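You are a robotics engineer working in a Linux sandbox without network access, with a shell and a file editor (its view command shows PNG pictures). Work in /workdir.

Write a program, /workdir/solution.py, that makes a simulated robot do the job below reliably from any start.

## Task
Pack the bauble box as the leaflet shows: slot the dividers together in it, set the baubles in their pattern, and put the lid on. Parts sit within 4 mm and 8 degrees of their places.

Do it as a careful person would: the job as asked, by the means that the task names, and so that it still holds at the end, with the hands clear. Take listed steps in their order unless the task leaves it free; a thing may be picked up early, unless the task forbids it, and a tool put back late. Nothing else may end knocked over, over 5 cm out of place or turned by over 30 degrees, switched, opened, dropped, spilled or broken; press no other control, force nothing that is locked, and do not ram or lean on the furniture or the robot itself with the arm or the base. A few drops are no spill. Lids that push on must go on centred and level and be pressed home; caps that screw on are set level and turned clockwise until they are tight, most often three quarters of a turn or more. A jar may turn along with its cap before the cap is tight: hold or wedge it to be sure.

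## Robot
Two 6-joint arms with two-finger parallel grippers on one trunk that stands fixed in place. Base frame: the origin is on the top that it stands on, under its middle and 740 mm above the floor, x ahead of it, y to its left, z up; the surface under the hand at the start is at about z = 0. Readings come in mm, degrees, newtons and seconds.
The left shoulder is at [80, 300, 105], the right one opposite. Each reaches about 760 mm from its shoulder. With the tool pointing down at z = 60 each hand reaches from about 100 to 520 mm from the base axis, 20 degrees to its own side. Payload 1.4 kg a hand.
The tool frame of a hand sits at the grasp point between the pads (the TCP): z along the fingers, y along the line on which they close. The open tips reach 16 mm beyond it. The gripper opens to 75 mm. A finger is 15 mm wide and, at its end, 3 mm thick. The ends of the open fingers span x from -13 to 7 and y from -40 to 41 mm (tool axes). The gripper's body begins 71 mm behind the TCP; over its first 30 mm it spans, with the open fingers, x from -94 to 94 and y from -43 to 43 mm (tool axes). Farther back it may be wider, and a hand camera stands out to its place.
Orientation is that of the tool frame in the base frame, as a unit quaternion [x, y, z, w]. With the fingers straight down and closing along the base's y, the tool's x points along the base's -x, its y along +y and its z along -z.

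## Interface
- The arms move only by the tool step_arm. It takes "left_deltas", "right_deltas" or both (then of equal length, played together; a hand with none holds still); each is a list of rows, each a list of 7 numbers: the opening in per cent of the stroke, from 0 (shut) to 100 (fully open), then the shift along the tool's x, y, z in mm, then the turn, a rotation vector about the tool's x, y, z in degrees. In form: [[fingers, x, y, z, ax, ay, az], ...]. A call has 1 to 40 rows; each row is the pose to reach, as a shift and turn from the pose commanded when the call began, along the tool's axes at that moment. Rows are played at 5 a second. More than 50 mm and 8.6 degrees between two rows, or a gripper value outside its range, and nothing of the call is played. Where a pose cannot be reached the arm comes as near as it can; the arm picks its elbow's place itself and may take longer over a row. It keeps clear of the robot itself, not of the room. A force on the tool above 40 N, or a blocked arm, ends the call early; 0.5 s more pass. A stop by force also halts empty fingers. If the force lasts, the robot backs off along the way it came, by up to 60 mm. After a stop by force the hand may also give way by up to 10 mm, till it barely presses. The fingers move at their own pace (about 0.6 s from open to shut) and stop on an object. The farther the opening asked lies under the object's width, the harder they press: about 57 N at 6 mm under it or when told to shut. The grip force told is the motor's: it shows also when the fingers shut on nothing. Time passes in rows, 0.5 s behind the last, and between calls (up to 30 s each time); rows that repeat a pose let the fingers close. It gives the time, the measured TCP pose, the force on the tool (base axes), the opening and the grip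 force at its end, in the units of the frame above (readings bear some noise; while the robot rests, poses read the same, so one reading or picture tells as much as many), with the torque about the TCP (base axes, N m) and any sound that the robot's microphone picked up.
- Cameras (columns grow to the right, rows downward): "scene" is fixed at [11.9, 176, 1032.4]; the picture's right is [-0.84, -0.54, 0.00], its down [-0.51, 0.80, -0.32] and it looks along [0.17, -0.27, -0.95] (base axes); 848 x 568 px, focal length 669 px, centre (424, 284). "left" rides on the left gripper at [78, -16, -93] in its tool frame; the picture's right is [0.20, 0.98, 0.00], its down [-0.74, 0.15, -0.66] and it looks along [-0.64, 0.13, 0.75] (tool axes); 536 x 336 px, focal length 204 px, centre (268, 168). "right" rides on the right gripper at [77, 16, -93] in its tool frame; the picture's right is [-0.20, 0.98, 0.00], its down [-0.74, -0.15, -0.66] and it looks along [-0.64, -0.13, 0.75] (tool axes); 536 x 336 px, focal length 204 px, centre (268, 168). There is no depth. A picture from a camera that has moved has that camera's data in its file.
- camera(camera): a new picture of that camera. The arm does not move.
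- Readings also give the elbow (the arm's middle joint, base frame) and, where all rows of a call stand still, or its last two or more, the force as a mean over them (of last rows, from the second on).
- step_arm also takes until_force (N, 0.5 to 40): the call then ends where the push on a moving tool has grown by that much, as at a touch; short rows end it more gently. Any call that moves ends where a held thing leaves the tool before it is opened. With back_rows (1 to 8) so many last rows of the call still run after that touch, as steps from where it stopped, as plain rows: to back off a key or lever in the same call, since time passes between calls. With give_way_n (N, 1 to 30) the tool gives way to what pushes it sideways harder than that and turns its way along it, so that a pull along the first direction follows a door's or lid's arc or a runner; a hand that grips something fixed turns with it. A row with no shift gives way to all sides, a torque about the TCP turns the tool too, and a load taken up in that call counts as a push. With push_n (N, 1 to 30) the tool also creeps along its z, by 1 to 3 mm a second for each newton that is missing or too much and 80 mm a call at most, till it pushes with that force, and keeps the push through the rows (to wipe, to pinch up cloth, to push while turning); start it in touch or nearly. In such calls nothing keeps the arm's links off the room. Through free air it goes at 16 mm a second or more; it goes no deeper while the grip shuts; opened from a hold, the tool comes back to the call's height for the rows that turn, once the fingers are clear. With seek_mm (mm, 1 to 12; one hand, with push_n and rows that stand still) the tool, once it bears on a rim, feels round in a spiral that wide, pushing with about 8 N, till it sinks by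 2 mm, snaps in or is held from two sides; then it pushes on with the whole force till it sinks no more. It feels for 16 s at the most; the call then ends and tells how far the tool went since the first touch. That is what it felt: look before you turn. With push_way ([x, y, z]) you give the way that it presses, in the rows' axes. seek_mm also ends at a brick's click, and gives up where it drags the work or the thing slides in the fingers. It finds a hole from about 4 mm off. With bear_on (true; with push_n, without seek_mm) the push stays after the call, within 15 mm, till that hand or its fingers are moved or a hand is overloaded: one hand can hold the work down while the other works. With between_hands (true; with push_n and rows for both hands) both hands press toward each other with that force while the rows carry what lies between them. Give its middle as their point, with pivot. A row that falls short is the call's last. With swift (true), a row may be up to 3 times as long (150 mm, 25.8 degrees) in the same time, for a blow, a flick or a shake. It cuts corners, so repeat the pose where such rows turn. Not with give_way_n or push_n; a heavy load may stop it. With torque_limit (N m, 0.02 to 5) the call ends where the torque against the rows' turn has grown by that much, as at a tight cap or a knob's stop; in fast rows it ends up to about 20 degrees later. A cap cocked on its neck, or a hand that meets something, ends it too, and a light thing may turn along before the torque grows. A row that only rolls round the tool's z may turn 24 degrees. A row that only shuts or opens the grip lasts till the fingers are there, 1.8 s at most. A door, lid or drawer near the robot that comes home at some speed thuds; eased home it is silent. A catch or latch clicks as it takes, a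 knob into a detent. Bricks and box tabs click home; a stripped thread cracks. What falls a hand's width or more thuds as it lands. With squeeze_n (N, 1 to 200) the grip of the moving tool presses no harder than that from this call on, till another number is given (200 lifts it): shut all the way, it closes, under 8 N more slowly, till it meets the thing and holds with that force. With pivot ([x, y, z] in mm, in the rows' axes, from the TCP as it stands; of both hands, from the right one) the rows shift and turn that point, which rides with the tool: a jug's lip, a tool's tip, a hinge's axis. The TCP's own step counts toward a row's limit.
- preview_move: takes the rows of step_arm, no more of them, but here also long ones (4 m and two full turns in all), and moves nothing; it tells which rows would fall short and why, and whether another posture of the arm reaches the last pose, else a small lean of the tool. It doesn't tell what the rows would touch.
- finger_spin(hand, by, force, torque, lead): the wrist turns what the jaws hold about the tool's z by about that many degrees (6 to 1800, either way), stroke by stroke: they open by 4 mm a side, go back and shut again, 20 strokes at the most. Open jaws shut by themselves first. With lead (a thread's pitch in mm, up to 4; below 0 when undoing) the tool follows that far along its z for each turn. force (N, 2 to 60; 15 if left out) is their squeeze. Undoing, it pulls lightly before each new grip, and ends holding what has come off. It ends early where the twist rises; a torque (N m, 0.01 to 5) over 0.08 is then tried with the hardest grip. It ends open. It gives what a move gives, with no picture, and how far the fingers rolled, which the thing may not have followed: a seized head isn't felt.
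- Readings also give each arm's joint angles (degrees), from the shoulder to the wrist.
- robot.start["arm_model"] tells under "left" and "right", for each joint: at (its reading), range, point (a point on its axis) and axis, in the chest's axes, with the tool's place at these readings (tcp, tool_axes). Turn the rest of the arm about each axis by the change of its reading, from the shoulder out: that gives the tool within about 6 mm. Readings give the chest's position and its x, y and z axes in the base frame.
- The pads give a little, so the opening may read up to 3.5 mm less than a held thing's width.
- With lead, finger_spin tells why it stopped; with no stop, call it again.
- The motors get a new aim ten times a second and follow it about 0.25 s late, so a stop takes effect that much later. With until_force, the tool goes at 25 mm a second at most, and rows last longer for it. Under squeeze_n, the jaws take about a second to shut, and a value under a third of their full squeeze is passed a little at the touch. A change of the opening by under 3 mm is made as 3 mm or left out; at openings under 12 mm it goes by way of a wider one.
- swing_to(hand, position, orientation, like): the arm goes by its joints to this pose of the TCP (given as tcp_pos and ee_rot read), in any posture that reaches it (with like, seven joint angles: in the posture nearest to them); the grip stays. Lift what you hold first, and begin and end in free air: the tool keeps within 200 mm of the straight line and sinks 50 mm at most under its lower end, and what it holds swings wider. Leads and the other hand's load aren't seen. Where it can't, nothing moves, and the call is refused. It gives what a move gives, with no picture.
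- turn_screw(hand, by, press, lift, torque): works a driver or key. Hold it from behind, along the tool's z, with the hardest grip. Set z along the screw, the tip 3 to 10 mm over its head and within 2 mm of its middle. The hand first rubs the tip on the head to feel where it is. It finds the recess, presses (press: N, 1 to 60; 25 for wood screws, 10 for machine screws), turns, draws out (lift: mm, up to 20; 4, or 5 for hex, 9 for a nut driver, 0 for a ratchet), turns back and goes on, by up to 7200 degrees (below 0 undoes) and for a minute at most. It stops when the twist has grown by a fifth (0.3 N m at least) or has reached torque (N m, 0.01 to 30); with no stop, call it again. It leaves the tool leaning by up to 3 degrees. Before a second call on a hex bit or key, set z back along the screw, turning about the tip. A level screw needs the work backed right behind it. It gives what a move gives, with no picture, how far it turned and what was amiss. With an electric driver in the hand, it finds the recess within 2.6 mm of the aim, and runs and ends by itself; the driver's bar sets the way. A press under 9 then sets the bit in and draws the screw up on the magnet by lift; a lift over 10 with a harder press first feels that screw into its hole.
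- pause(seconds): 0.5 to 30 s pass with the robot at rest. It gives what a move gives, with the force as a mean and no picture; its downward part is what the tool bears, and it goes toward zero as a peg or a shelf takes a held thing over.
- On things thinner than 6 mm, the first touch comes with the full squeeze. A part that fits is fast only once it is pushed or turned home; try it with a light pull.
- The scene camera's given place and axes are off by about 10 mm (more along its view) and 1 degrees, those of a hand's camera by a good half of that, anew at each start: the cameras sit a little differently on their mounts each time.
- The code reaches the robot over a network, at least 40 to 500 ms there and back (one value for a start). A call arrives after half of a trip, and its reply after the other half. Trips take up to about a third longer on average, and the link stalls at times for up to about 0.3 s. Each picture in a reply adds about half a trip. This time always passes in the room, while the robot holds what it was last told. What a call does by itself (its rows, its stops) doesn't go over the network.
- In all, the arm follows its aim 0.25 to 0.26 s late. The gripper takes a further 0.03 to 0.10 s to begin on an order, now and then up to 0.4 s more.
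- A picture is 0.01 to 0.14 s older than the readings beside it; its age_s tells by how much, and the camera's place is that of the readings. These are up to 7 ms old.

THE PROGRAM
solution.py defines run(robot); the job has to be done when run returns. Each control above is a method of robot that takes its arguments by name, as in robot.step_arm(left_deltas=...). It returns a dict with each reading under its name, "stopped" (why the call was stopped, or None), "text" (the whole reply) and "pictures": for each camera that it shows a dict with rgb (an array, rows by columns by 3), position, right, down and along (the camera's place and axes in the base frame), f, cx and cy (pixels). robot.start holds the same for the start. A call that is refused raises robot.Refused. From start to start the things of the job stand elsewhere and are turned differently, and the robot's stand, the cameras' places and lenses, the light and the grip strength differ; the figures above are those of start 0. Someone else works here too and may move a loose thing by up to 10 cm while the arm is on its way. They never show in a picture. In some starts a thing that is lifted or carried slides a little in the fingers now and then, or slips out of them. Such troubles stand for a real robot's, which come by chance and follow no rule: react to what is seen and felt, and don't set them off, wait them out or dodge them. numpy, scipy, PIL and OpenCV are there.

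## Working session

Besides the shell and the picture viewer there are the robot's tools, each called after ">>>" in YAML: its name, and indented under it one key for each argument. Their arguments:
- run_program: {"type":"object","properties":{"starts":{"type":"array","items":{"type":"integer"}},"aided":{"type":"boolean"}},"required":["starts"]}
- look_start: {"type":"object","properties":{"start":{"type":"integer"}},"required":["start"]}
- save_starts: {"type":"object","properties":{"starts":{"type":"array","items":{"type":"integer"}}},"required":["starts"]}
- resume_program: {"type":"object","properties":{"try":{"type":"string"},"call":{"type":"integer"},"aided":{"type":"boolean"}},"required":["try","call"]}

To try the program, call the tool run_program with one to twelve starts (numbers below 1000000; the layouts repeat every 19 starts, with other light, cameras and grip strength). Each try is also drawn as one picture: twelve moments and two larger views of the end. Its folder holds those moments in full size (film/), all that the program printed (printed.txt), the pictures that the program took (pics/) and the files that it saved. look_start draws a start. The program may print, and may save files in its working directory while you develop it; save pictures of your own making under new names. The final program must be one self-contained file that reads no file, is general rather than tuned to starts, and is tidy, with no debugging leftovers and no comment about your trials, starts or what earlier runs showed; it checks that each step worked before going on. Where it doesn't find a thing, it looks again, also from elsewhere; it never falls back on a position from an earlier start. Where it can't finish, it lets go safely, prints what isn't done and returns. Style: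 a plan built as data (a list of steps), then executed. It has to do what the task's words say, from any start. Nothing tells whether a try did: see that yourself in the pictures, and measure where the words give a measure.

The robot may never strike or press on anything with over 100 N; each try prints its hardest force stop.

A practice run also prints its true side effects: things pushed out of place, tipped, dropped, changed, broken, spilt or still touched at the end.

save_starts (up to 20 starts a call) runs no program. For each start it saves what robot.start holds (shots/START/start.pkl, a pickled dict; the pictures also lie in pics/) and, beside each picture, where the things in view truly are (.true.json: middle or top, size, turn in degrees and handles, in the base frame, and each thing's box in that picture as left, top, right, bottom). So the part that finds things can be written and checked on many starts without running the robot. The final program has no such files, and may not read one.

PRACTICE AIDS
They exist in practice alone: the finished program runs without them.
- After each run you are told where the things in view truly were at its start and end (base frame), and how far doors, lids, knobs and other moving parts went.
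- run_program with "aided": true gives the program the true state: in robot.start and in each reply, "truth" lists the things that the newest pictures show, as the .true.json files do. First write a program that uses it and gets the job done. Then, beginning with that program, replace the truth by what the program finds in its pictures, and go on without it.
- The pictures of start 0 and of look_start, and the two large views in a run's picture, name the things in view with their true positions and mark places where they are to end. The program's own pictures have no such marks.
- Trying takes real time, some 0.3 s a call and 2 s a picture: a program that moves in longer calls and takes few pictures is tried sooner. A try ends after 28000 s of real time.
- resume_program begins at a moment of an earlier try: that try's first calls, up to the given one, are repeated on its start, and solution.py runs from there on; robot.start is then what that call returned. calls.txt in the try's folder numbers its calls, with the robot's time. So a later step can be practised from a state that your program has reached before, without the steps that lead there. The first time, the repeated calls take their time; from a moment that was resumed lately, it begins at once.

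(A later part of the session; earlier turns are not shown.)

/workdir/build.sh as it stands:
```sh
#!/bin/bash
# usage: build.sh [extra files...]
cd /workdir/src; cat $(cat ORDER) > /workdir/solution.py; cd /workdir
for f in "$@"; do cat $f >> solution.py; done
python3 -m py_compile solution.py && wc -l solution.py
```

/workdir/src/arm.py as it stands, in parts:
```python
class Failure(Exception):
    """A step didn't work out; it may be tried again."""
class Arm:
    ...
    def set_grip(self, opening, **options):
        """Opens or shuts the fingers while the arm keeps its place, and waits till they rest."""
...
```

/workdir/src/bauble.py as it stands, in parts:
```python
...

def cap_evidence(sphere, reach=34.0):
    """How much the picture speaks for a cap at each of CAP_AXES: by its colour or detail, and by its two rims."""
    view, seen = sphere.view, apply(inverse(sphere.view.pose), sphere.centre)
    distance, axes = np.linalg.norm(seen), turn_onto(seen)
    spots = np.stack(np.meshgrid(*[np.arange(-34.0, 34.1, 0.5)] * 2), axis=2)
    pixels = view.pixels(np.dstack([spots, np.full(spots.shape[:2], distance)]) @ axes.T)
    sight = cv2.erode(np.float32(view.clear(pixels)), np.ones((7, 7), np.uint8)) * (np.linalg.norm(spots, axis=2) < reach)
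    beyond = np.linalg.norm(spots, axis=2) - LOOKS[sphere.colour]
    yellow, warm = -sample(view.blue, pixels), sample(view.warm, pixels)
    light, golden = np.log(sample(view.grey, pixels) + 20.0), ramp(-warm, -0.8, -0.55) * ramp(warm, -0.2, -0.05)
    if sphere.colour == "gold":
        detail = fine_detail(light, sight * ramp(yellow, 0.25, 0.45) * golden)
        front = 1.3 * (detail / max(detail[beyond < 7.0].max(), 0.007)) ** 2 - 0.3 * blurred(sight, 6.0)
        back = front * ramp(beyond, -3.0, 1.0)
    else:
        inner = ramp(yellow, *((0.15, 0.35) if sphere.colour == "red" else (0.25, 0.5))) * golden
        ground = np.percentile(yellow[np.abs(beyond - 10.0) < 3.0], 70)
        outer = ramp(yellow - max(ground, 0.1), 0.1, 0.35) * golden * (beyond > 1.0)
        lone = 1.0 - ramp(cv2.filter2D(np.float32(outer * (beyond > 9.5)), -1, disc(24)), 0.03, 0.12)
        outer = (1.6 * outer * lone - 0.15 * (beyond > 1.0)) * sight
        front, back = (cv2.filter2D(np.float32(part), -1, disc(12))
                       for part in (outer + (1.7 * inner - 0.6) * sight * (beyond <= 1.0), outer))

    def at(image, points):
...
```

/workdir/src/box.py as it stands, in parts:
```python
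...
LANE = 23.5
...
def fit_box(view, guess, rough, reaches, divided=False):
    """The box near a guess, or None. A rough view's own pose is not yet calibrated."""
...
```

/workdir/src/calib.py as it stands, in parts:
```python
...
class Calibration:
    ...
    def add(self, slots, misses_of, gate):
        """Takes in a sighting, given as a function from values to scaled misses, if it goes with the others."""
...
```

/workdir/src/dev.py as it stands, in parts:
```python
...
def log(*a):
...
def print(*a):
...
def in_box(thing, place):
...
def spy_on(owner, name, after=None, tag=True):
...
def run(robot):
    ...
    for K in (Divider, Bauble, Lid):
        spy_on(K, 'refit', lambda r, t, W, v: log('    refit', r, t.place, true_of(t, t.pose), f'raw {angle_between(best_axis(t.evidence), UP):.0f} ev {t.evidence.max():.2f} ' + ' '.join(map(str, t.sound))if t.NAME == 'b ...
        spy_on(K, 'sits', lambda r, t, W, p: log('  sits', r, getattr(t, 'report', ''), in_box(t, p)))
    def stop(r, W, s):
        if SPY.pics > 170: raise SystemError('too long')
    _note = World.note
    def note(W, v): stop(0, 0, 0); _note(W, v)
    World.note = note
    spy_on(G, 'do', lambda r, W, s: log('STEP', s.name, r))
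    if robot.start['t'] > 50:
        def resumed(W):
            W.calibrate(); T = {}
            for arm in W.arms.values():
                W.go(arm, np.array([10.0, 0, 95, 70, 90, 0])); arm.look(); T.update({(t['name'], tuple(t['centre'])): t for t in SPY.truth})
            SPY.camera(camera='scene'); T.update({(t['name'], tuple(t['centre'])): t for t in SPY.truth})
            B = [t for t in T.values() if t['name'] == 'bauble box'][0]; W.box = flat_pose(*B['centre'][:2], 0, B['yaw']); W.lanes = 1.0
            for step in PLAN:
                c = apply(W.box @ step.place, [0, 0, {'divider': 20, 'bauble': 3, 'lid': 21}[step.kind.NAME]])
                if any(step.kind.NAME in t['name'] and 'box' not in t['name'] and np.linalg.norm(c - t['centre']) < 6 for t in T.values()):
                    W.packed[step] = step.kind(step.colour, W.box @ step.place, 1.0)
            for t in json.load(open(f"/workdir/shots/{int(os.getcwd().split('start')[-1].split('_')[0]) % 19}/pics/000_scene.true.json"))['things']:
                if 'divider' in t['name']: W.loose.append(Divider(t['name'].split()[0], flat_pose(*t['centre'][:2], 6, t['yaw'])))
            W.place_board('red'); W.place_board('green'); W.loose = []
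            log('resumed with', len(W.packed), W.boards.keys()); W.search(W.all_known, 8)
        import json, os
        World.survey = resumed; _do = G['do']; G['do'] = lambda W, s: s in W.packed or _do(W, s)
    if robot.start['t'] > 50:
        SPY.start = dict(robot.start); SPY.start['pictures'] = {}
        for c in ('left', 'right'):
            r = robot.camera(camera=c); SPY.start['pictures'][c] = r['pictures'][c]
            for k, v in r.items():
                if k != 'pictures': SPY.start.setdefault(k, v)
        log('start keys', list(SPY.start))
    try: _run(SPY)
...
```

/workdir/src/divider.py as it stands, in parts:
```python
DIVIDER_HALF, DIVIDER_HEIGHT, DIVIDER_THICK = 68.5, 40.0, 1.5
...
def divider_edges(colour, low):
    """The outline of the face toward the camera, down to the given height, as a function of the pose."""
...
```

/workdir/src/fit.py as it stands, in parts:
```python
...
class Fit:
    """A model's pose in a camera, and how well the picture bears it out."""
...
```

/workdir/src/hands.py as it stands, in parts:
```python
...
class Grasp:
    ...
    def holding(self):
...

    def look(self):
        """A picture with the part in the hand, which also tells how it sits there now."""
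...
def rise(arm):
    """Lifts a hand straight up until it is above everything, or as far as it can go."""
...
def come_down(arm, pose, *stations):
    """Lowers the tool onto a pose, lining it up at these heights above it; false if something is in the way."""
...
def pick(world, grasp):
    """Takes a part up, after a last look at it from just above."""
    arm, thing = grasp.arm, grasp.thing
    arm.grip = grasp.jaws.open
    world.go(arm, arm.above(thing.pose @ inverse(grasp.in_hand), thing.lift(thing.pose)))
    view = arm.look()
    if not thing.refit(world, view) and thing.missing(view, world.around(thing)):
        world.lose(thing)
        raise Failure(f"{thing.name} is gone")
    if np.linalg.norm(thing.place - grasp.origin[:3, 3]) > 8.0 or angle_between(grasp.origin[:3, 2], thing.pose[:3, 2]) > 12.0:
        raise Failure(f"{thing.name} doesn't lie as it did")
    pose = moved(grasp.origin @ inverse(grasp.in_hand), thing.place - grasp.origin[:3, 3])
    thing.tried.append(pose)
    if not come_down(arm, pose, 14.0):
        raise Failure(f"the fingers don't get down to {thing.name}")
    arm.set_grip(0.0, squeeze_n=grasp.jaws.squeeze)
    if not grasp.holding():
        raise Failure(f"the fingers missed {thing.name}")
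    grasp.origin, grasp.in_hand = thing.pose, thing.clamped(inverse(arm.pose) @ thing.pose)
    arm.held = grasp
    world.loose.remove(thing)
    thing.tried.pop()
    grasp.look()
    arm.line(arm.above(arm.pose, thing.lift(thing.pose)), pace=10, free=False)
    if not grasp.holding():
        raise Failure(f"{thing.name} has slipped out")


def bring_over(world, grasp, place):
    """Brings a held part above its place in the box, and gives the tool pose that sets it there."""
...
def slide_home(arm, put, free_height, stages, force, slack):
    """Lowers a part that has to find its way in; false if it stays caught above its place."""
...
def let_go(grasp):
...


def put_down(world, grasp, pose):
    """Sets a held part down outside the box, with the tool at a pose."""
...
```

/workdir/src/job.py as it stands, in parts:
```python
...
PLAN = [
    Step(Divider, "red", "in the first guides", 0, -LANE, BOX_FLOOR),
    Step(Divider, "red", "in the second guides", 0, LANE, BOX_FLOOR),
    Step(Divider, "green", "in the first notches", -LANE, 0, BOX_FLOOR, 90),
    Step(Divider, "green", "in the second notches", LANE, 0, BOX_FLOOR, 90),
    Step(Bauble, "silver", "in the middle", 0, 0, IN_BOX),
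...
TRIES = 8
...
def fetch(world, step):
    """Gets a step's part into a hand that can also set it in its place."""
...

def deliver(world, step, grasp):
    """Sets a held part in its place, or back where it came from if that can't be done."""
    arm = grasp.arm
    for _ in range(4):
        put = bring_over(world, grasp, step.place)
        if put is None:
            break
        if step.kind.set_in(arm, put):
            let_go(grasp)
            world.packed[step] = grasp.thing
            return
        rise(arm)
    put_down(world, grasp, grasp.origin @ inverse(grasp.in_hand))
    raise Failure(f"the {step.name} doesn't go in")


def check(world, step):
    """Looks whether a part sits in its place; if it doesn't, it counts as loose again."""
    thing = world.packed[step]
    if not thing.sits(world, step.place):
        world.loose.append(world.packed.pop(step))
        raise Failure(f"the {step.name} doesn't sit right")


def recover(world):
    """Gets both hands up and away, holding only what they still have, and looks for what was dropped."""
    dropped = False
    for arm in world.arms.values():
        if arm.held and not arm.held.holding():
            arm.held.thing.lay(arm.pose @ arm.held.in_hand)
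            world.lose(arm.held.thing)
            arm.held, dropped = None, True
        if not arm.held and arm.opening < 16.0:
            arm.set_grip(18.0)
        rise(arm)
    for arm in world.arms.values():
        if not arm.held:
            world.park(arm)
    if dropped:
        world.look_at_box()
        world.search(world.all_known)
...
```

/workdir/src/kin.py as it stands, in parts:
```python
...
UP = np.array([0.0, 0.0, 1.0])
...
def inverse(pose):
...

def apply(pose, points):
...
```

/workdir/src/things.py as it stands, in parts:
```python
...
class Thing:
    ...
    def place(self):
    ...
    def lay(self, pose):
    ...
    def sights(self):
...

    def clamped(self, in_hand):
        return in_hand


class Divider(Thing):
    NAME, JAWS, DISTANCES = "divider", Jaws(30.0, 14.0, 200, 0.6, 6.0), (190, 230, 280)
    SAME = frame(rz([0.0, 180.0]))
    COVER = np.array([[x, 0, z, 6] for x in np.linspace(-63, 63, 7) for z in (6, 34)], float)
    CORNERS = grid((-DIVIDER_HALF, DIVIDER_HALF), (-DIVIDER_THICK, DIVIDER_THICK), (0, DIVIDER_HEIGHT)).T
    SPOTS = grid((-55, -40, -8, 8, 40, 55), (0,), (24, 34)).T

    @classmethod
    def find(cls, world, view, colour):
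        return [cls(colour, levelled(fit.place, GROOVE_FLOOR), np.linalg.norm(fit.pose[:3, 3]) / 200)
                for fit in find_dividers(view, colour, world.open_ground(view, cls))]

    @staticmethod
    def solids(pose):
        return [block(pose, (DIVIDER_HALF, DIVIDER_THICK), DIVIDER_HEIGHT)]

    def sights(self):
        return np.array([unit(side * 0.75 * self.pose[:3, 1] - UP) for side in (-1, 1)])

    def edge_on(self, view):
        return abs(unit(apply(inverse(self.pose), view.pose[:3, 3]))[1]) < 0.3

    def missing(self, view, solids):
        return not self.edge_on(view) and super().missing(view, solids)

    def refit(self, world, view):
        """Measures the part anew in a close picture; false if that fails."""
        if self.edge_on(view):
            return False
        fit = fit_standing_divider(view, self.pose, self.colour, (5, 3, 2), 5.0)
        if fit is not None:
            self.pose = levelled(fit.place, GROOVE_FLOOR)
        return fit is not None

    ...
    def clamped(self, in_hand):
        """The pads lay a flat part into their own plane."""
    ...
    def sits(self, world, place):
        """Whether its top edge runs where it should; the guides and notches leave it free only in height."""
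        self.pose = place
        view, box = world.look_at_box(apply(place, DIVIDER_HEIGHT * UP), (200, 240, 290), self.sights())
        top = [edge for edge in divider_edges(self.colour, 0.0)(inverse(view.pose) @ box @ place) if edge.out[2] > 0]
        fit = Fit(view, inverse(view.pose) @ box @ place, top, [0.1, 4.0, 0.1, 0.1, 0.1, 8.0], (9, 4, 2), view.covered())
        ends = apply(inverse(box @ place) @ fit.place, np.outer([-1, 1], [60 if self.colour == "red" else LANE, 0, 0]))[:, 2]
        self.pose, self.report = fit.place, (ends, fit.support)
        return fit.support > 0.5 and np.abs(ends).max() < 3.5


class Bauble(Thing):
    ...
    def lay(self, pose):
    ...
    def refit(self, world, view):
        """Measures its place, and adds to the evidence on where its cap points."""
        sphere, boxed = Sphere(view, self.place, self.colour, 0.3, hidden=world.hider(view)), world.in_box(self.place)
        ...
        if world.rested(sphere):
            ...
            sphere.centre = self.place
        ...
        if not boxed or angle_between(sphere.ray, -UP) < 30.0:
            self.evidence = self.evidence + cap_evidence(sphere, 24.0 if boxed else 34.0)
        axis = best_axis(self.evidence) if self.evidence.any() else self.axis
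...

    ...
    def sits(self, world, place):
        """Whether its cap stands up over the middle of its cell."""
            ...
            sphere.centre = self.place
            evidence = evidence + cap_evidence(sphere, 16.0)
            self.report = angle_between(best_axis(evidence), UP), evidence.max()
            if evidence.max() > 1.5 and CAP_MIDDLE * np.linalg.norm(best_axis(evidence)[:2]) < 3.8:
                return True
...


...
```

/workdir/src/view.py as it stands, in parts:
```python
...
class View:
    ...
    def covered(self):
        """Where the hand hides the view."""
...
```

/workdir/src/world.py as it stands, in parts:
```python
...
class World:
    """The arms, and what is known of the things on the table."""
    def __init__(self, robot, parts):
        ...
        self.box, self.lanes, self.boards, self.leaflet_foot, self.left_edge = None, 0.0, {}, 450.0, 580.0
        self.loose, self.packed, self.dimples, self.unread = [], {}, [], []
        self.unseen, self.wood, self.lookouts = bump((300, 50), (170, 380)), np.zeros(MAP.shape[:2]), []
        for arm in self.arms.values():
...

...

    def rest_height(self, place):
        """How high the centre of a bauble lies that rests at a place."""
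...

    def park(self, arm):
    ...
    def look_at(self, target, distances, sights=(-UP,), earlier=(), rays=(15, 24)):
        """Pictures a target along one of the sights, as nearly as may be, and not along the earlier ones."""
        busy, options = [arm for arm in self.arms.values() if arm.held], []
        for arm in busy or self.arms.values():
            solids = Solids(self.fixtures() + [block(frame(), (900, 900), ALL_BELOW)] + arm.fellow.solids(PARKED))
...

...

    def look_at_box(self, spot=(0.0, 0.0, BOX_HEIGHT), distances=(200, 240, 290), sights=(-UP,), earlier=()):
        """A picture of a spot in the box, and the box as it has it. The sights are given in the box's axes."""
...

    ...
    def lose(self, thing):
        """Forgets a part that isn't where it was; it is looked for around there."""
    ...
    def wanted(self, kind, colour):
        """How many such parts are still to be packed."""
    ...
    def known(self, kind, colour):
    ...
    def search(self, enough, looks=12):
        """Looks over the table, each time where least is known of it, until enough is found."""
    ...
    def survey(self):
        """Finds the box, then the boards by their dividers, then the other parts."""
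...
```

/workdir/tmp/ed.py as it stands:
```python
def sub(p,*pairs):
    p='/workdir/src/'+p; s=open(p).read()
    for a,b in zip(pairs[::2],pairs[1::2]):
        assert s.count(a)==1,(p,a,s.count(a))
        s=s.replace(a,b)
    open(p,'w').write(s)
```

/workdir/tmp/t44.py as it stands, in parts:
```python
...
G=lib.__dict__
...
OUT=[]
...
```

View /workdir/tmp/s.png

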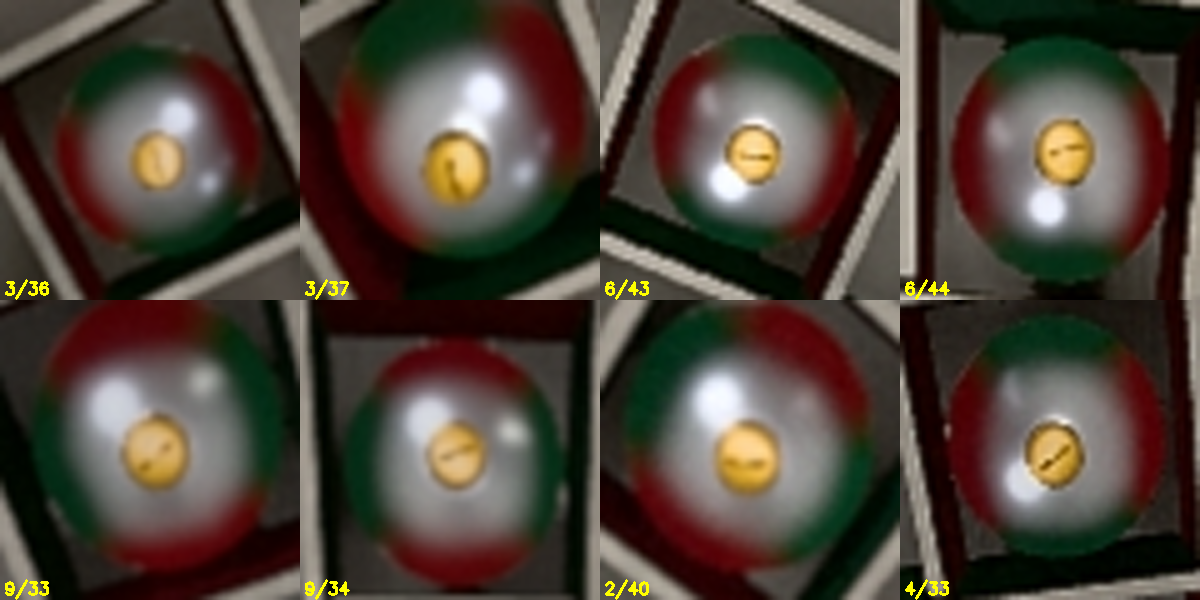

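```bash
cd /workdir/tmp && python3 - <<'E'
from ed import sub
sub('bauble.py',
'''def cap_evidence(sphere, reach=34.0):''','''def cap_evidence(sphere, reach, boxed):''',
'''((0.15, 0.35) if sphere.colour == "red" else (0.25, 0.5))''','''((0.15, 0.35) if sphere.colour == "red" or boxed else (0.25, 0.5))''')
sub('things.py',
'''cap_evidence(sphere, 24.0 if boxed else 34.0)''','''cap_evidence(sphere, 24.0 if boxed else 34.0, boxed)''',
'''cap_evidence(sphere, 16.0)''','''cap_evidence(sphere, 16.0, True)''',
'''[:2]) < 3.8:''','''[:2]) < 3.6:''',
'''        """Measures the part anew in a close picture; false if that fails."""
        if self.edge_on(view):
            return False
''','''        """Measures the part anew in a close picture; false if that fails."""
        if self.edge_on(view):
            return False
        if world.in_box(self.place):
            return self.fit_top(view)
''',
'''    @staticmethod
    def holds():
        """Holds by the top edge''','''    def fit_top(self, view):
        """Measures it by its top edge alone, as in the box, where it is free only in height."""
        guess = inverse(view.pose) @ self.pose
        top = [edge for edge in divider_edges(self.colour, 0.0)(guess) if edge.out[2] > 0]
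        fit = Fit(view, guess, top, [0.1, 4.0, 0.1, 0.1, 0.1, 8.0], (9, 4, 2), view.covered())
        if fit.support > 0.5:
            self.pose = fit.place
        return fit.support > 0.5

    @staticmethod
    def holds():
        """Holds by the top edge''',
'''        """Whether its top edge runs where it should; the guides and notches leave it free only in height."""
        self.pose = place
        view, box = world.look_at_box(apply(place, DIVIDER_HEIGHT * UP), (200, 240, 290), self.sights())
        top = [edge for edge in divider_edges(self.colour, 0.0)(inverse(view.pose) @ box @ place) if edge.out[2] > 0]
        fit = Fit(view, inverse(view.pose) @ box @ place, top, [0.1, 4.0, 0.1, 0.1, 0.1, 8.0], (9, 4, 2), view.covered())
        ends = apply(inverse(box @ place) @ fit.place, np.outer([-1, 1], [60 if self.colour == "red" else LANE, 0, 0]))[:, 2]
        self.pose, self.report = fit.place, (ends, fit.support)
        return fit.support > 0.5 and np.abs(ends).max() < 3.5
''','''        """Whether its top edge runs where it should."""
        ends, earlier = np.outer([-1, 1], [60.0 if self.colour == "red" else LANE, 0, 0]), []
        for _ in range(3):
            self.pose = place
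            view, box = world.look_at_box(apply(place, DIVIDER_HEIGHT * UP), (200, 240, 290), self.sights(), earlier)
            earlier.append(view.sight)
            self.pose = box @ place
            if self.fit_top(view) and np.abs(apply(inverse(box @ place) @ self.pose, ends)[:, 2]).max() < 3.5:
                return True
        return False
''',
'''    def clamped(self, in_hand):
        return in_hand

''','''    def clamped(self, in_hand):
        return in_hand

    @staticmethod
    def set_down(arm, pose):
        return come_down(arm, pose, 14.0)

''',
'''    @staticmethod
    def set_in(arm, put):
        return slide_home(arm, put, 55.0''','''    @staticmethod
    def set_down(arm, pose):
        return slide_home(arm, pose, 16.0, (3.0,), 4.0, 6.0)

    @staticmethod
    def set_in(arm, put):
        return slide_home(arm, put, 55.0''')
sub('hands.py',
'''    come_down(arm, pose, 14.0)
    thing.lay(arm.pose @ grasp.in_hand)
    world.loose.append(thing)
    let_go(grasp)
''','''    thing.set_down(arm, pose)
    thing.lay(arm.pose @ grasp.in_hand)
    world.loose.append(thing)
    let_go(grasp)


def put_back(world, grasp):
    put_down(world, grasp, grasp.origin @ inverse(grasp.in_hand))
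''')
s=open('/workdir/src/job.py').read()
a=s.index('def deliver(')
s=s[:a]+'''def deliver(world, step, grasp):
    """Sets a held part in its place, or back where it came from if that can't be done."""
    unconfirmed = None
    for _ in range(4):
        put = bring_over(world, grasp, step.place)
        if put is None:
            break
        aimed = world.box[:3, 3]
        if step.kind.set_in(grasp.arm, put):
            still = unconfirmed is not None and np.linalg.norm(aimed - unconfirmed) < 6.0
            if still or step.kind is not Divider or world.box_stays(grasp.look()):
                world.packed[step] = grasp.thing
                return let_go(grasp)
            unconfirmed = aimed
        rise(grasp.arm)
    put_back(world, grasp)
    raise Failure("it doesn't go in")


def check(world, step):
    """Looks whether a part sits in its place; if it doesn't, it counts as loose again."""
    if not world.packed[step].sits(world, step.place):
        world.loose.append(world.packed.pop(step))
        world.loose[-1].failures += 1
        raise Failure(f"the {step.name} doesn't sit right")


def recover(world):
    """Gets both hands up and away, holding only what they still have, and looks for what was dropped."""
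    for arm in world.arms.values():
        if arm.held:
            arm.set_grip(0.0)
        if arm.held and not arm.held.holding():
            arm.held.thing.lay(arm.pose @ arm.held.in_hand)
            world.lose(arm.held.thing)
            arm.held, world.disturbed = None, True
        if not arm.held and arm.opening < 16.0:
            arm.set_grip(18.0)
        rise(arm)
    for arm in world.arms.values():
        if not arm.held:
            world.park(arm)
    if world.disturbed and not world.held():
        world.look_at_box()
        world.search(world.all_known)
        world.disturbed = False


def next_step(world):
    """The first step that isn't done; but a bauble that has fallen into the box is dealt with at once."""
    steps = [step for step in PLAN if step not in world.packed]
    for thing in [grasp.thing for grasp in world.held()] + [thing for thing in world.loose if world.in_box(thing.place)]:
        own = [step for step in steps if isinstance(thing, step.kind) and step.colour == thing.colour]
        if own and steps[0].kind is own[0].kind:
            return min(own, key=lambda step: not world.lies_at(thing, step))
    return steps[0]


def do(world, step):
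    """Gets a step's part into its place and checks it. Before the box is shut, all baubles are checked again."""
    lodgers = [thing for thing in world.known(step.kind, step.colour) if world.lies_at(thing, step) and not thing.failures]
    if world.held():
        deliver(world, step, world.held()[0])
    elif lodgers:
        world.loose.remove(lodgers[0])
        world.packed[step] = lodgers[0]
    else:
        if step.kind is Lid:
            for earlier in [earlier for earlier in world.packed if earlier.kind is Bauble]:
                check(world, earlier)
        deliver(world, step, fetch(world, step))
    world.unchecked = step


def work(world):
    """Works through the plan; a step that fails is tried again, from a safe posture."""
    failures, failed = collections.Counter(), False
    while max(failures.values(), default=0) < TRIES and (world.unchecked or len(world.packed) < len(PLAN)):
        step = world.unchecked or next_step(world)
        try:
            if failed:
                recover(world)
                if world.held() and failures[step] % 3 == 0:
                    put_back(world, world.held()[0])
            elif world.unchecked in world.packed:
                check(world, step)
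                world.unchecked = None
            else:
                world.unchecked = None
                do(world, step)
            failed = False
        except (Failure, world.robot.Refused) as trouble:
            print(f"{step.name}: {trouble}")
            failures[step], failed = failures[step] + 1, True


def finish(world):
    """Sets down what is still held, and takes the hands away."""
    for _ in range(3):
        with contextlib.suppress(Failure, world.robot.Refused):
            for grasp in world.held():
                put_back(world, grasp)
            for arm in world.arms.values():
                rise(arm)
                world.park(arm)
            return


def run(robot):
    world = World(robot, PLAN)
    for _ in range(3):
        try:
            world.survey()
            work(world)
            break
        except (Failure, robot.Refused) as trouble:
            print(f"survey: {trouble}")
    finish(world)
    undone = [step.name for step in PLAN if step not in world.packed or step is world.unchecked]
    print("Not done: " + "; ".join(undone) if undone else "The box is packed.")
'''
open('/workdir/src/job.py','w').write(s)
E
head -20 ../src/kin.py
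```

```text
import collections
import itertools

import cv2
import numpy as np
from scipy.spatial.transform import Rotation


# Geometry. Lengths are in mm and angles in degrees; poses are 4 x 4 matrices, or stacks of them.

UP = np.array([0.0, 0.0, 1.0])
DOWN = np.diag([-1.0, 1.0, -1.0])


def rot(vec):
    return cv2.Rodrigues(np.radians(np.asarray(vec, float)))[0]


def rotvec(matrix):
    sine = np.array([matrix[2, 1] - matrix[1, 2], matrix[0, 2] - matrix[2, 0], matrix[1, 0] - matrix[0, 1]]) / 2
```

```bash
cd /workdir/tmp && python3 - <<'E'
from ed import sub
s=open('/workdir/src/job.py').read()
a=s.index('def check(')
s=s[:a]+'''def check(world, step):
    """Looks whether a part sits in its place; if it doesn't, it counts as loose again."""
    world.done.discard(step)
    if not world.packed[step].sits(world, step.place):
        world.loose.append(world.packed.pop(step))
        world.loose[-1].failures += 1
        raise Failure(f"the {step.name} doesn't sit right")
    world.done.add(step)


def do(world, step):
    """Gets a step's part into its place and checks it. Before the box is shut, all baubles are checked again."""
    lodgers = [thing for thing in world.known(step.kind, step.colour) if world.lies_at(thing, step) and not thing.failures]
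    if world.held():
        deliver(world, step, world.held())
    elif lodgers and step not in world.packed:
        world.loose.remove(lodgers[0])
        world.packed[step] = lodgers[0]
    elif step not in world.packed:
        for earlier in PLAN if step.kind is Lid else ():
            if earlier.kind is Bauble:
                check(world, earlier)
        deliver(world, step, fetch(world, step))
    check(world, step)


def next_step(world):
    """The first step that isn't done; but a part in the hand, or one that has fallen into the box, comes first."""
    steps = [step for step in PLAN if step not in world.done]
    for thing in [world.held().thing] if world.held() else [thing for thing in world.loose if world.in_box(thing.place)]:
        own = [step for step in steps if isinstance(thing, step.kind) and step.colour == thing.colour]
        if own and steps[0].kind is own[0].kind and steps[0] not in world.packed:
            return min(own, key=lambda step: not world.lies_at(thing, step))
    return steps[0]


def recover(world, keep_hold):
    """Gets the hands up and away, and looks for what has slipped out of them."""
    for arm in world.arms.values():
        if arm.held:
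            arm.set_grip(0.0)
        if arm.held and not arm.held.holding():
            arm.held.thing.lay(arm.pose @ arm.held.in_hand)
            world.lose(arm.held.thing)
            arm.held, world.disturbed = None, True
        if not arm.held and arm.opening < 16.0:
            arm.set_grip(18.0)
        rise(arm)
    if world.held() and not keep_hold:
        put_back(world, world.held())
    for arm in world.arms.values():
        if not arm.held:
            world.park(arm)
    if world.disturbed:
        world.look_at_box()
        world.search(world.all_known)
        world.disturbed = False


def work(world):
    """Works through the plan; a step that fails is tried again, from a safe posture."""
    failures, in_a_row = collections.Counter(), 0
    while len(world.done) < len(PLAN) and max(failures.values(), default=0) < TRIES:
        step = next_step(world)
        try:
            if in_a_row:
                recover(world, keep_hold=in_a_row % 3 > 0)
                step = next_step(world)
            do(world, step)
            in_a_row = 0
        except (Failure, world.robot.Refused) as trouble:
            print(f"{step.name}: {trouble}")
            failures[step], in_a_row = failures[step] + 1, in_a_row + 1


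def run(robot):
    world = World(robot, PLAN)
    for stage in (World.survey, work, leave):
        for _ in range(3):
            try:
                stage(world)
                break
            except (Failure, robot.Refused) as trouble:
                print(trouble)
    undone = [step.name for step in PLAN if step not in world.done]
    print("Not done: " + "; ".join(undone) if undone else "The box is packed.")
'''
s=s.replace('''def run(robot):''','''def leave(world):
    """Sets down what is still held, and takes the hands away."""
    if world.held():
        put_back(world, world.held())
    for arm in world.arms.values():
        rise(arm)
        world.park(arm)


def run(robot):''').replace('''    while len(world.done) < len(PLAN) and max''','''    while world.boards and len(world.done) < len(PLAN) and max''')
open('/workdir/src/job.py','w').write(s)
sub('world.py',
'''        self.loose, self.packed, self.dimples, self.unread = [], {}, [], []
''','''        self.loose, self.packed, self.done, self.dimples, self.unread, self.disturbed = [], {}, set(), [], [], False
''',
'''    def rest_height(self, place):''','''    def lies_at(self, thing, step):
        return np.linalg.norm(thing.place - apply(self.box, step.place[:3, 3])) < 15.0

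    def held(self):
        """The grasp of the hand that holds a part, if one does."""
        return self.arms["left"].held or self.arms["right"].held

    def rest_height(self, place):''',
'''        busy, options = [arm for arm in self.arms.values() if arm.held], []
        for arm in busy or self.arms.values():''','''        options = []
        for arm in [self.held().arm] if self.held() else self.arms.values():''',
'''    def look_at_box(self,''','''    def box_stays(self, view):
        """Whether a picture from close by still shows the box where it was."""
        fit = fit_box(view, self.box, False, (10, 5, 3, 2))
        return fit is not None and np.linalg.norm(fit.place[:3, 3] - self.box[:3, 3]) < 12.0

    def look_at_box(self,''')
sub('dev.py',
'''    spy_on(G, 'do', lambda r, W, s: log('STEP', s.name, r))''','''    spy_on(G, 'do', lambda r, W, s: log('STEP', s.name, r)); spy_on(World, 'box_stays', lambda r, W, v: log('    stays', r)); spy_on(G, 'recover', lambda r, *a, **k: log('  recover', r))''',
'''                    W.packed[step] = step.kind(step.colour, W.box @ step.place, 1.0)''','''                    W.packed[step] = step.kind(step.colour, W.box @ step.place, 1.0); W.done.add(step)''',
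'''        World.survey = resumed; _do = G['do']; G['do'] = lambda W, s: s in W.packed or _do(W, s)''','''        World.survey = resumed''',
'''SPY.pics > 170''','''SPY.pics > 220''')
E
cd /workdir && ./build.sh src/dev.py && cat tmp/t44.py && cat tmp/mock.py
```

```text
2413 solution.py
"""whole job on the kinematic mock, perception replaced by truth"""
from mock import *
import time, builtins
import lib
G=lib.__dict__
class DV:
    def hide(s,p): pass
def look(arm):
    v=DV(); v.pose,v.tool,v.arm=arm.pose@arm.mount,arm.pose,arm; arm.robot.t+=.3; arm.robot.pics+=1; return v
Arm.look=look; World.note=lambda W,v:None; World.see_box=lambda W,v,**k:W.box; World.see_cells=lambda *a:None; World.see_table=lambda *a:None
Grasp.holding=lambda g:True
for K in (Divider,Bauble,Lid):
    K.in_hand=lambda t,v,g:g; K.refit=lambda *a:True
def bref(t,W,v):
    tl=t.tilt; tl=min((0,29,61,90,119),key=lambda x:abs(x-tl)) if tl>7 else 0
    t.pose=frame(turn_onto(rz(bearing_of(t.axis))@ry(tl)@UP),t.place); t.n=getattr(t,'n',0)+1; return True
Bauble.refit=bref; Bauble.sure=lambda t:t.tilt<1 or t.n%2==0
def sits(t,W,p): W.look_at_box(p[:3,3],t.DISTANCES); return True
for K in (Divider,Bauble,Lid): K.sits=sits
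G['empty_dimple']=lambda v,d:d
OUT=[]
_pick=G['pick']
def pk(W,g):
    OUT.append(f"{'~' if g.jaws is ROUND_THE_BALL else ''}{g.thing.colour[0]}{g.arm.side[0].upper()}{g.cost:.0f}"); _pick(W,g)
G['pick']=pk; G['print']=lambda *a:OUT.append('\n     <'+' '.join(map(str,a))+'>')
def setup(i,rng,shake=0):
    r=Mock(i); r.pics=0; W=World(r,PLAN); seen={}
    J=float(os.environ.get('J4',0))
    if J:
        for a in W.arms.values():
            v=np.zeros(19); v[3]=J; v[14]=4.3*J; v[4]=rng.normal()*2.5; v[5]=rng.normal()*2.5; v[15]=rng.normal()*5; a.correct(v)
    for t in truth(i)+truth(i,'left')+truth(i,'right'): seen[(t['name'],tuple(t['centre']))]=t
    for (n,c),t in seen.items():
        c=np.array(c,float)
        if n=='bauble box': W.box=flat_pose(c[0],c[1],0,t['yaw'])
        if 'divider' in n: W.loose.append(Divider(n.split()[0],flat_pose(c[0],c[1],6,t['yaw'])))
        if n=='window lid': W.loose.append(Lid('pink',flat_pose(c[0],c[1],16,t['yaw'])))
        if n.endswith('bauble'):
            ax=rz(rng.random()*360)@ry(t['tilt'])@UP
            W.loose.append(Bauble(n.split()[0],frame(turn_onto(ax),c-3*ax),1))
    W.place_board('red'); W.place_board('green'); W.left_edge=max(580,W.boards['red'][1,3]+200 if 'red' in W.boards else 0)
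    if shake:
        for _ in range(50):
            b=moved(W.box,rz(rng.random()*360)@[rng.uniform(60,100),0,0]); old=W.box; W.box=frame(None,[3000,0,0])
            pts=apply(b,grid(*[np.linspace(-72,72,9)]*2,(10,)).T); ok=W.around().gaps(pts).min()>3; W.box=b if ok else old
            if ok: break
    return W
if __name__=='__main__':
  rng=np.random.default_rng(int(sys.argv[2]) if len(sys.argv)>2 else 0)
  for i in eval(sys.argv[1]):
    W=setup(i,rng,len(sys.argv)>3); OUT.clear(); t0=time.time()
    for step in PLAN:
        if not W.known(step.kind,step.colour): OUT.append('?'); continue
        if not do(W,step): OUT.append('FAILED'); break
    builtins.print(i,W.box[:2,3].round(),' '.join(OUT[:40]),f't {W.robot.t:.0f} pics {W.robot.pics} cpu {time.time()-t0:.0f}',flush=True)
"""kinematic stand-in: no pictures, exact joints"""
from lib import *
class Mock:
    class Refused(Exception): pass
    def __init__(s,i):
        s.start=start(i); s.start['truth']=truth(i); s.t=0; s.ch={k:Chain(k) for k in('left','right')}
        s.T={k:s.ch[k].tool(np.delete(s.start[k+'_joint angles'],2)) for k in s.ch}; s.o={k:75. for k in s.ch}; s.q={k:s.ch[k].solve(s.T[k]) for k in s.ch}; s.F=np.array([0.25, 0.65, 0.6, 0.3, 0.4, 0.3])
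    def reply(s):
        r=dict(t=s.t,stopped=None,text='')
        for k in s.ch: r.update({k+'_joint angles':np.insert(s.q[k],2,0),k+'_tcp_pos':s.ch[k].tool(s.q[k])[:3,3],k+'_opening':s.o[k],k+'_force':[0,0,0]})
        return r
    def swing_to(s,hand,position,orientation,like):
        s.T[hand]=frame(Rotation.from_quat(orientation).as_matrix(),position); s.q[hand]=s.ch[hand].solve(s.T[hand]); s.t+=1.5; return s.reply()
    def step_arm(s,**kw):
        for k in s.ch:
            rows=kw.get(k+'_deltas')
            if rows:
                assert len(rows)<=40
                P=[s.T[k]]+[s.T[k]@twist(np.r_[r[4:],r[1:4]]) for r in rows]
                for a,b in zip(P,P[1:]):
                    o=offset_from(a,b); assert np.linalg.norm(o[:3])<8.6 and np.linalg.norm(o[3:])<50,o
                for p in P[1:]:
                    a=s.ch[k].solve(p); s.q[k]=np.clip(s.q[k],a-s.F,a+s.F)
                s.T[k]=P[-1]; s.o[k]=rows[-1][0]*.75; s.t+=.2*len(rows)+.7
        return s.reply()
    def camera(s,camera): s.t+=.3; return dict(pictures=s.start['pictures'],truth=s.start['truth'],text='')
def loadstate(run,n):
    import lib
    class U(pickle.Unpickler):
        def persistent_load(s,p):
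            if p=='robot': return Mock(0)
            if p=='none': return None
            return lib.__dict__[p[2:]] if p[0]=='G' else PLAN[int(p[2:])]
    return U(open(glob.glob(f'/workdir/runs/{run:03d}_*/state{n}.pkl')[0],'rb')).load()
```

```bash
cd /workdir/tmp && python3 - <<'E'
s=open('t44.py').read()
s=s.replace("""    for step in PLAN:
        if not W.known(step.kind,step.colour): OUT.append('?'); continue
        if not do(W,step): OUT.append('FAILED'); break
""","""    for step in PLAN:
        if W.wanted(step.kind,step.colour)>len(W.known(step.kind,step.colour)): OUT.append('?'); W.packed[step]=step.kind(step.colour,W.box@step.place,1.); W.done.add(step)
    work(W); leave(W)
    if len(W.done)<len(PLAN): OUT.append('FAILED')
""").replace("Grasp.holding=lambda g:True","Grasp.holding=lambda g:True; World.box_stays=lambda *a:True")
open('t44.py','w').write(s)
from ed import sub
sub('job.py','while world.boards and len','while len(world.boards) == 2 and len')
E
(python3 t44.py "range(0,19,2)" > a.txt & python3 t44.py "range(1,19,2)" > b.txt; wait); cat a.txt b.txt; cd .. && ./build.sh src/dev.py
```

```text
0 [ 242. -104.] rL6 rL5 gR5 gR5 sR4 gR0 gL15 gR1 gR0 rR0 rR0 rR0 rR0 pL4 t 454 pics 83 cpu 7
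2 [325. 198.] rL3 rL6 gL9 gL12 sL0 gL0 gL0 gL0 gL3 ~rL53 ~rR6 rL0 rL1 rL1 rL2 pL1 t 501 pics 93 cpu 11
4 [340. 195.] rL3 rL5 gL11 gL14 sL0 gL0 gL0 gL1 gL5 ~rR56 ~rL6 rL0 rL1 rL2 rL3 pL1 t 503 pics 94 cpu 12
6 [308. 183.] rL3 rL6 gL8 gL10 sL0 gL0 gL0 gL0 ~gR48 ~gR6 gL0 rL0 rL0 rL1 rL1 pL1 t 491 pics 93 cpu 12
8 [350. 145.] rL3 rL3 gL12 gR14 sL2 gL1 gL0 gL0 gR3 rL1 rL3 rL2 rR2 pL1 t 478 pics 83 cpu 7
10 [291. 159.] ? rL2 rL2 gR9 
     <green divider in the second notches: no hand can take the green divider to its place> 
     <green divider in the second notches: no hand can take the green divider to its place> 
     <green divider in the second notches: no hand can take the green divider to its place> 
     <green divider in the second notches: no hand can take the green divider to its place> 
     <green divider in the second notches: no hand can take the green divider to its place> 
     <green divider in the second notches: no hand can take the green divider to its place> 
     <green divider in the second notches: no hand can take the green divider to its place> 
     <green divider in the second notches: no hand can take the green divider to its place> FAILED t 169 pics 26 cpu 2
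12 [272. 119.] rL2 rL3 gR7 gR7 ~sR58 ~sR4 sL0 gL1 gL0 gL1 ~gR14 gR1 rL1 rL2 rR1 rR1 pL1 t 573 pics 99 cpu 16
14 [326. 212.] rL3 rL5 gL10 gL14 sL1 gL0 gL1 gL4 gL1 rL1 rL1 rL2 rL2 pL2 t 442 pics 83 cpu 8
16 [270. 130.] ? rL3 rL3 gR7 
     <green divider in the second notches: no hand can take the green divider to its place> 
     <green divider in the second notches: no hand can take the green divider to its place> 
     <green divider in the second notches: no hand can take the green divider to its place> 
     <green divider in the second notches: no hand can take the green divider to its place> 
     <green divider in the second notches: no hand can take the green divider to its place> 
     <green divider in the second notches: no hand can take the green divider to its place> 
     <green divider in the second notches: no hand can take the green divider to its place> 
     <green divider in the second notches: no hand can take the green divider to its place> FAILED t 162 pics 26 cpu 2
18 [321. 178.] rL3 rL3 gL8 gL11 sL1 ~gL6 gL1 gL0 gL3 gL1 rL1 rL1 rL2 ~rR57 ~rR4 rL1 pL1 t 547 pics 100 cpu 22
1 [302. 149.] rL3 rL3 gL12 gR12 sL2 gL0 gL0 gR6 gL2 rR1 rL3 rL2 rR2 pL1 t 475 pics 83 cpu 8
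3 [392.  55.] ? ? rL3 rL3 gR8 
     <green divider in the second notches: no hand can take the green divider to its place> 
     <green divider in the second notches: no hand can take the green divider to its place> 
     <green divider in the second notches: no hand can take the green divider to its place> 
     <green divider in the second notches: no hand can take the green divider to its place> 
     <green divider in the second notches: no hand can take the green divider to its place> 
     <green divider in the second notches: no hand can take the green divider to its place> 
     <green divider in the second notches: no hand can take the green divider to its place> 
     <green divider in the second notches: no hand can take the green divider to its place> FAILED t 172 pics 26 cpu 2
5 [352.  47.] rL3 rL4 gR6 gR10 ~sR58 ~sR5 sR1 gR2 gR2 gR1 gR2 rR2 rR1 rR1 rR3 pL2 t 517 pics 93 cpu 10
7 [317. 126.] rL2 rL3 gR8 gR11 sL5 gL1 gL0 gL2 gR1 rL3 ~rR5 rL0 rR1 ~rR13 rL0 pL1 t 539 pics 95 cpu 16
9 [277. 138.] rL3 rL4 gR7 gR11 sL3 gL1 gL0 gL1 ~gR69 ~gR5 gL0 rL1 rR1 rL3 rL6 pL1 t 526 pics 93 cpu 12
11 [261.  35.] rL3 rL3 gR5 gR6 ~sR4 sR0 gR1 gR0 gR1 gR0 ~rR74 ~rR4 rR1 rR0 rR0 ~rR57 ~rR7 rR1 pL1 t 599 pics 110 cpu 24
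13 [341. 234.] rL3 rL5 gL10 gL13 sL0 gL0 gL0 gL0 gL3 rL1 rL1 rL2 rL2 pL2 t 441 pics 83 cpu 7
15 [369. 133.] rL3 rL3 gL15 gR13 sL2 gL1 gL0 gL0 gR7 rL2 rL2 ~rR77 ~rR5 rL0 ~rR56 ~rL6 rL1 pL1 t 591 pics 103 cpu 23
17 [271. 139.] rL2 rL4 gR7 gR8 sL2 ~gL126 ~gR17 gL0 gL1 gL0 gL7 ~rL84 ~rR4 rL0 rL1 rR1 ~rR82 ~rR8 rL0 pL1 t 673 pics 113 cpu 19
2413 solution.py
```

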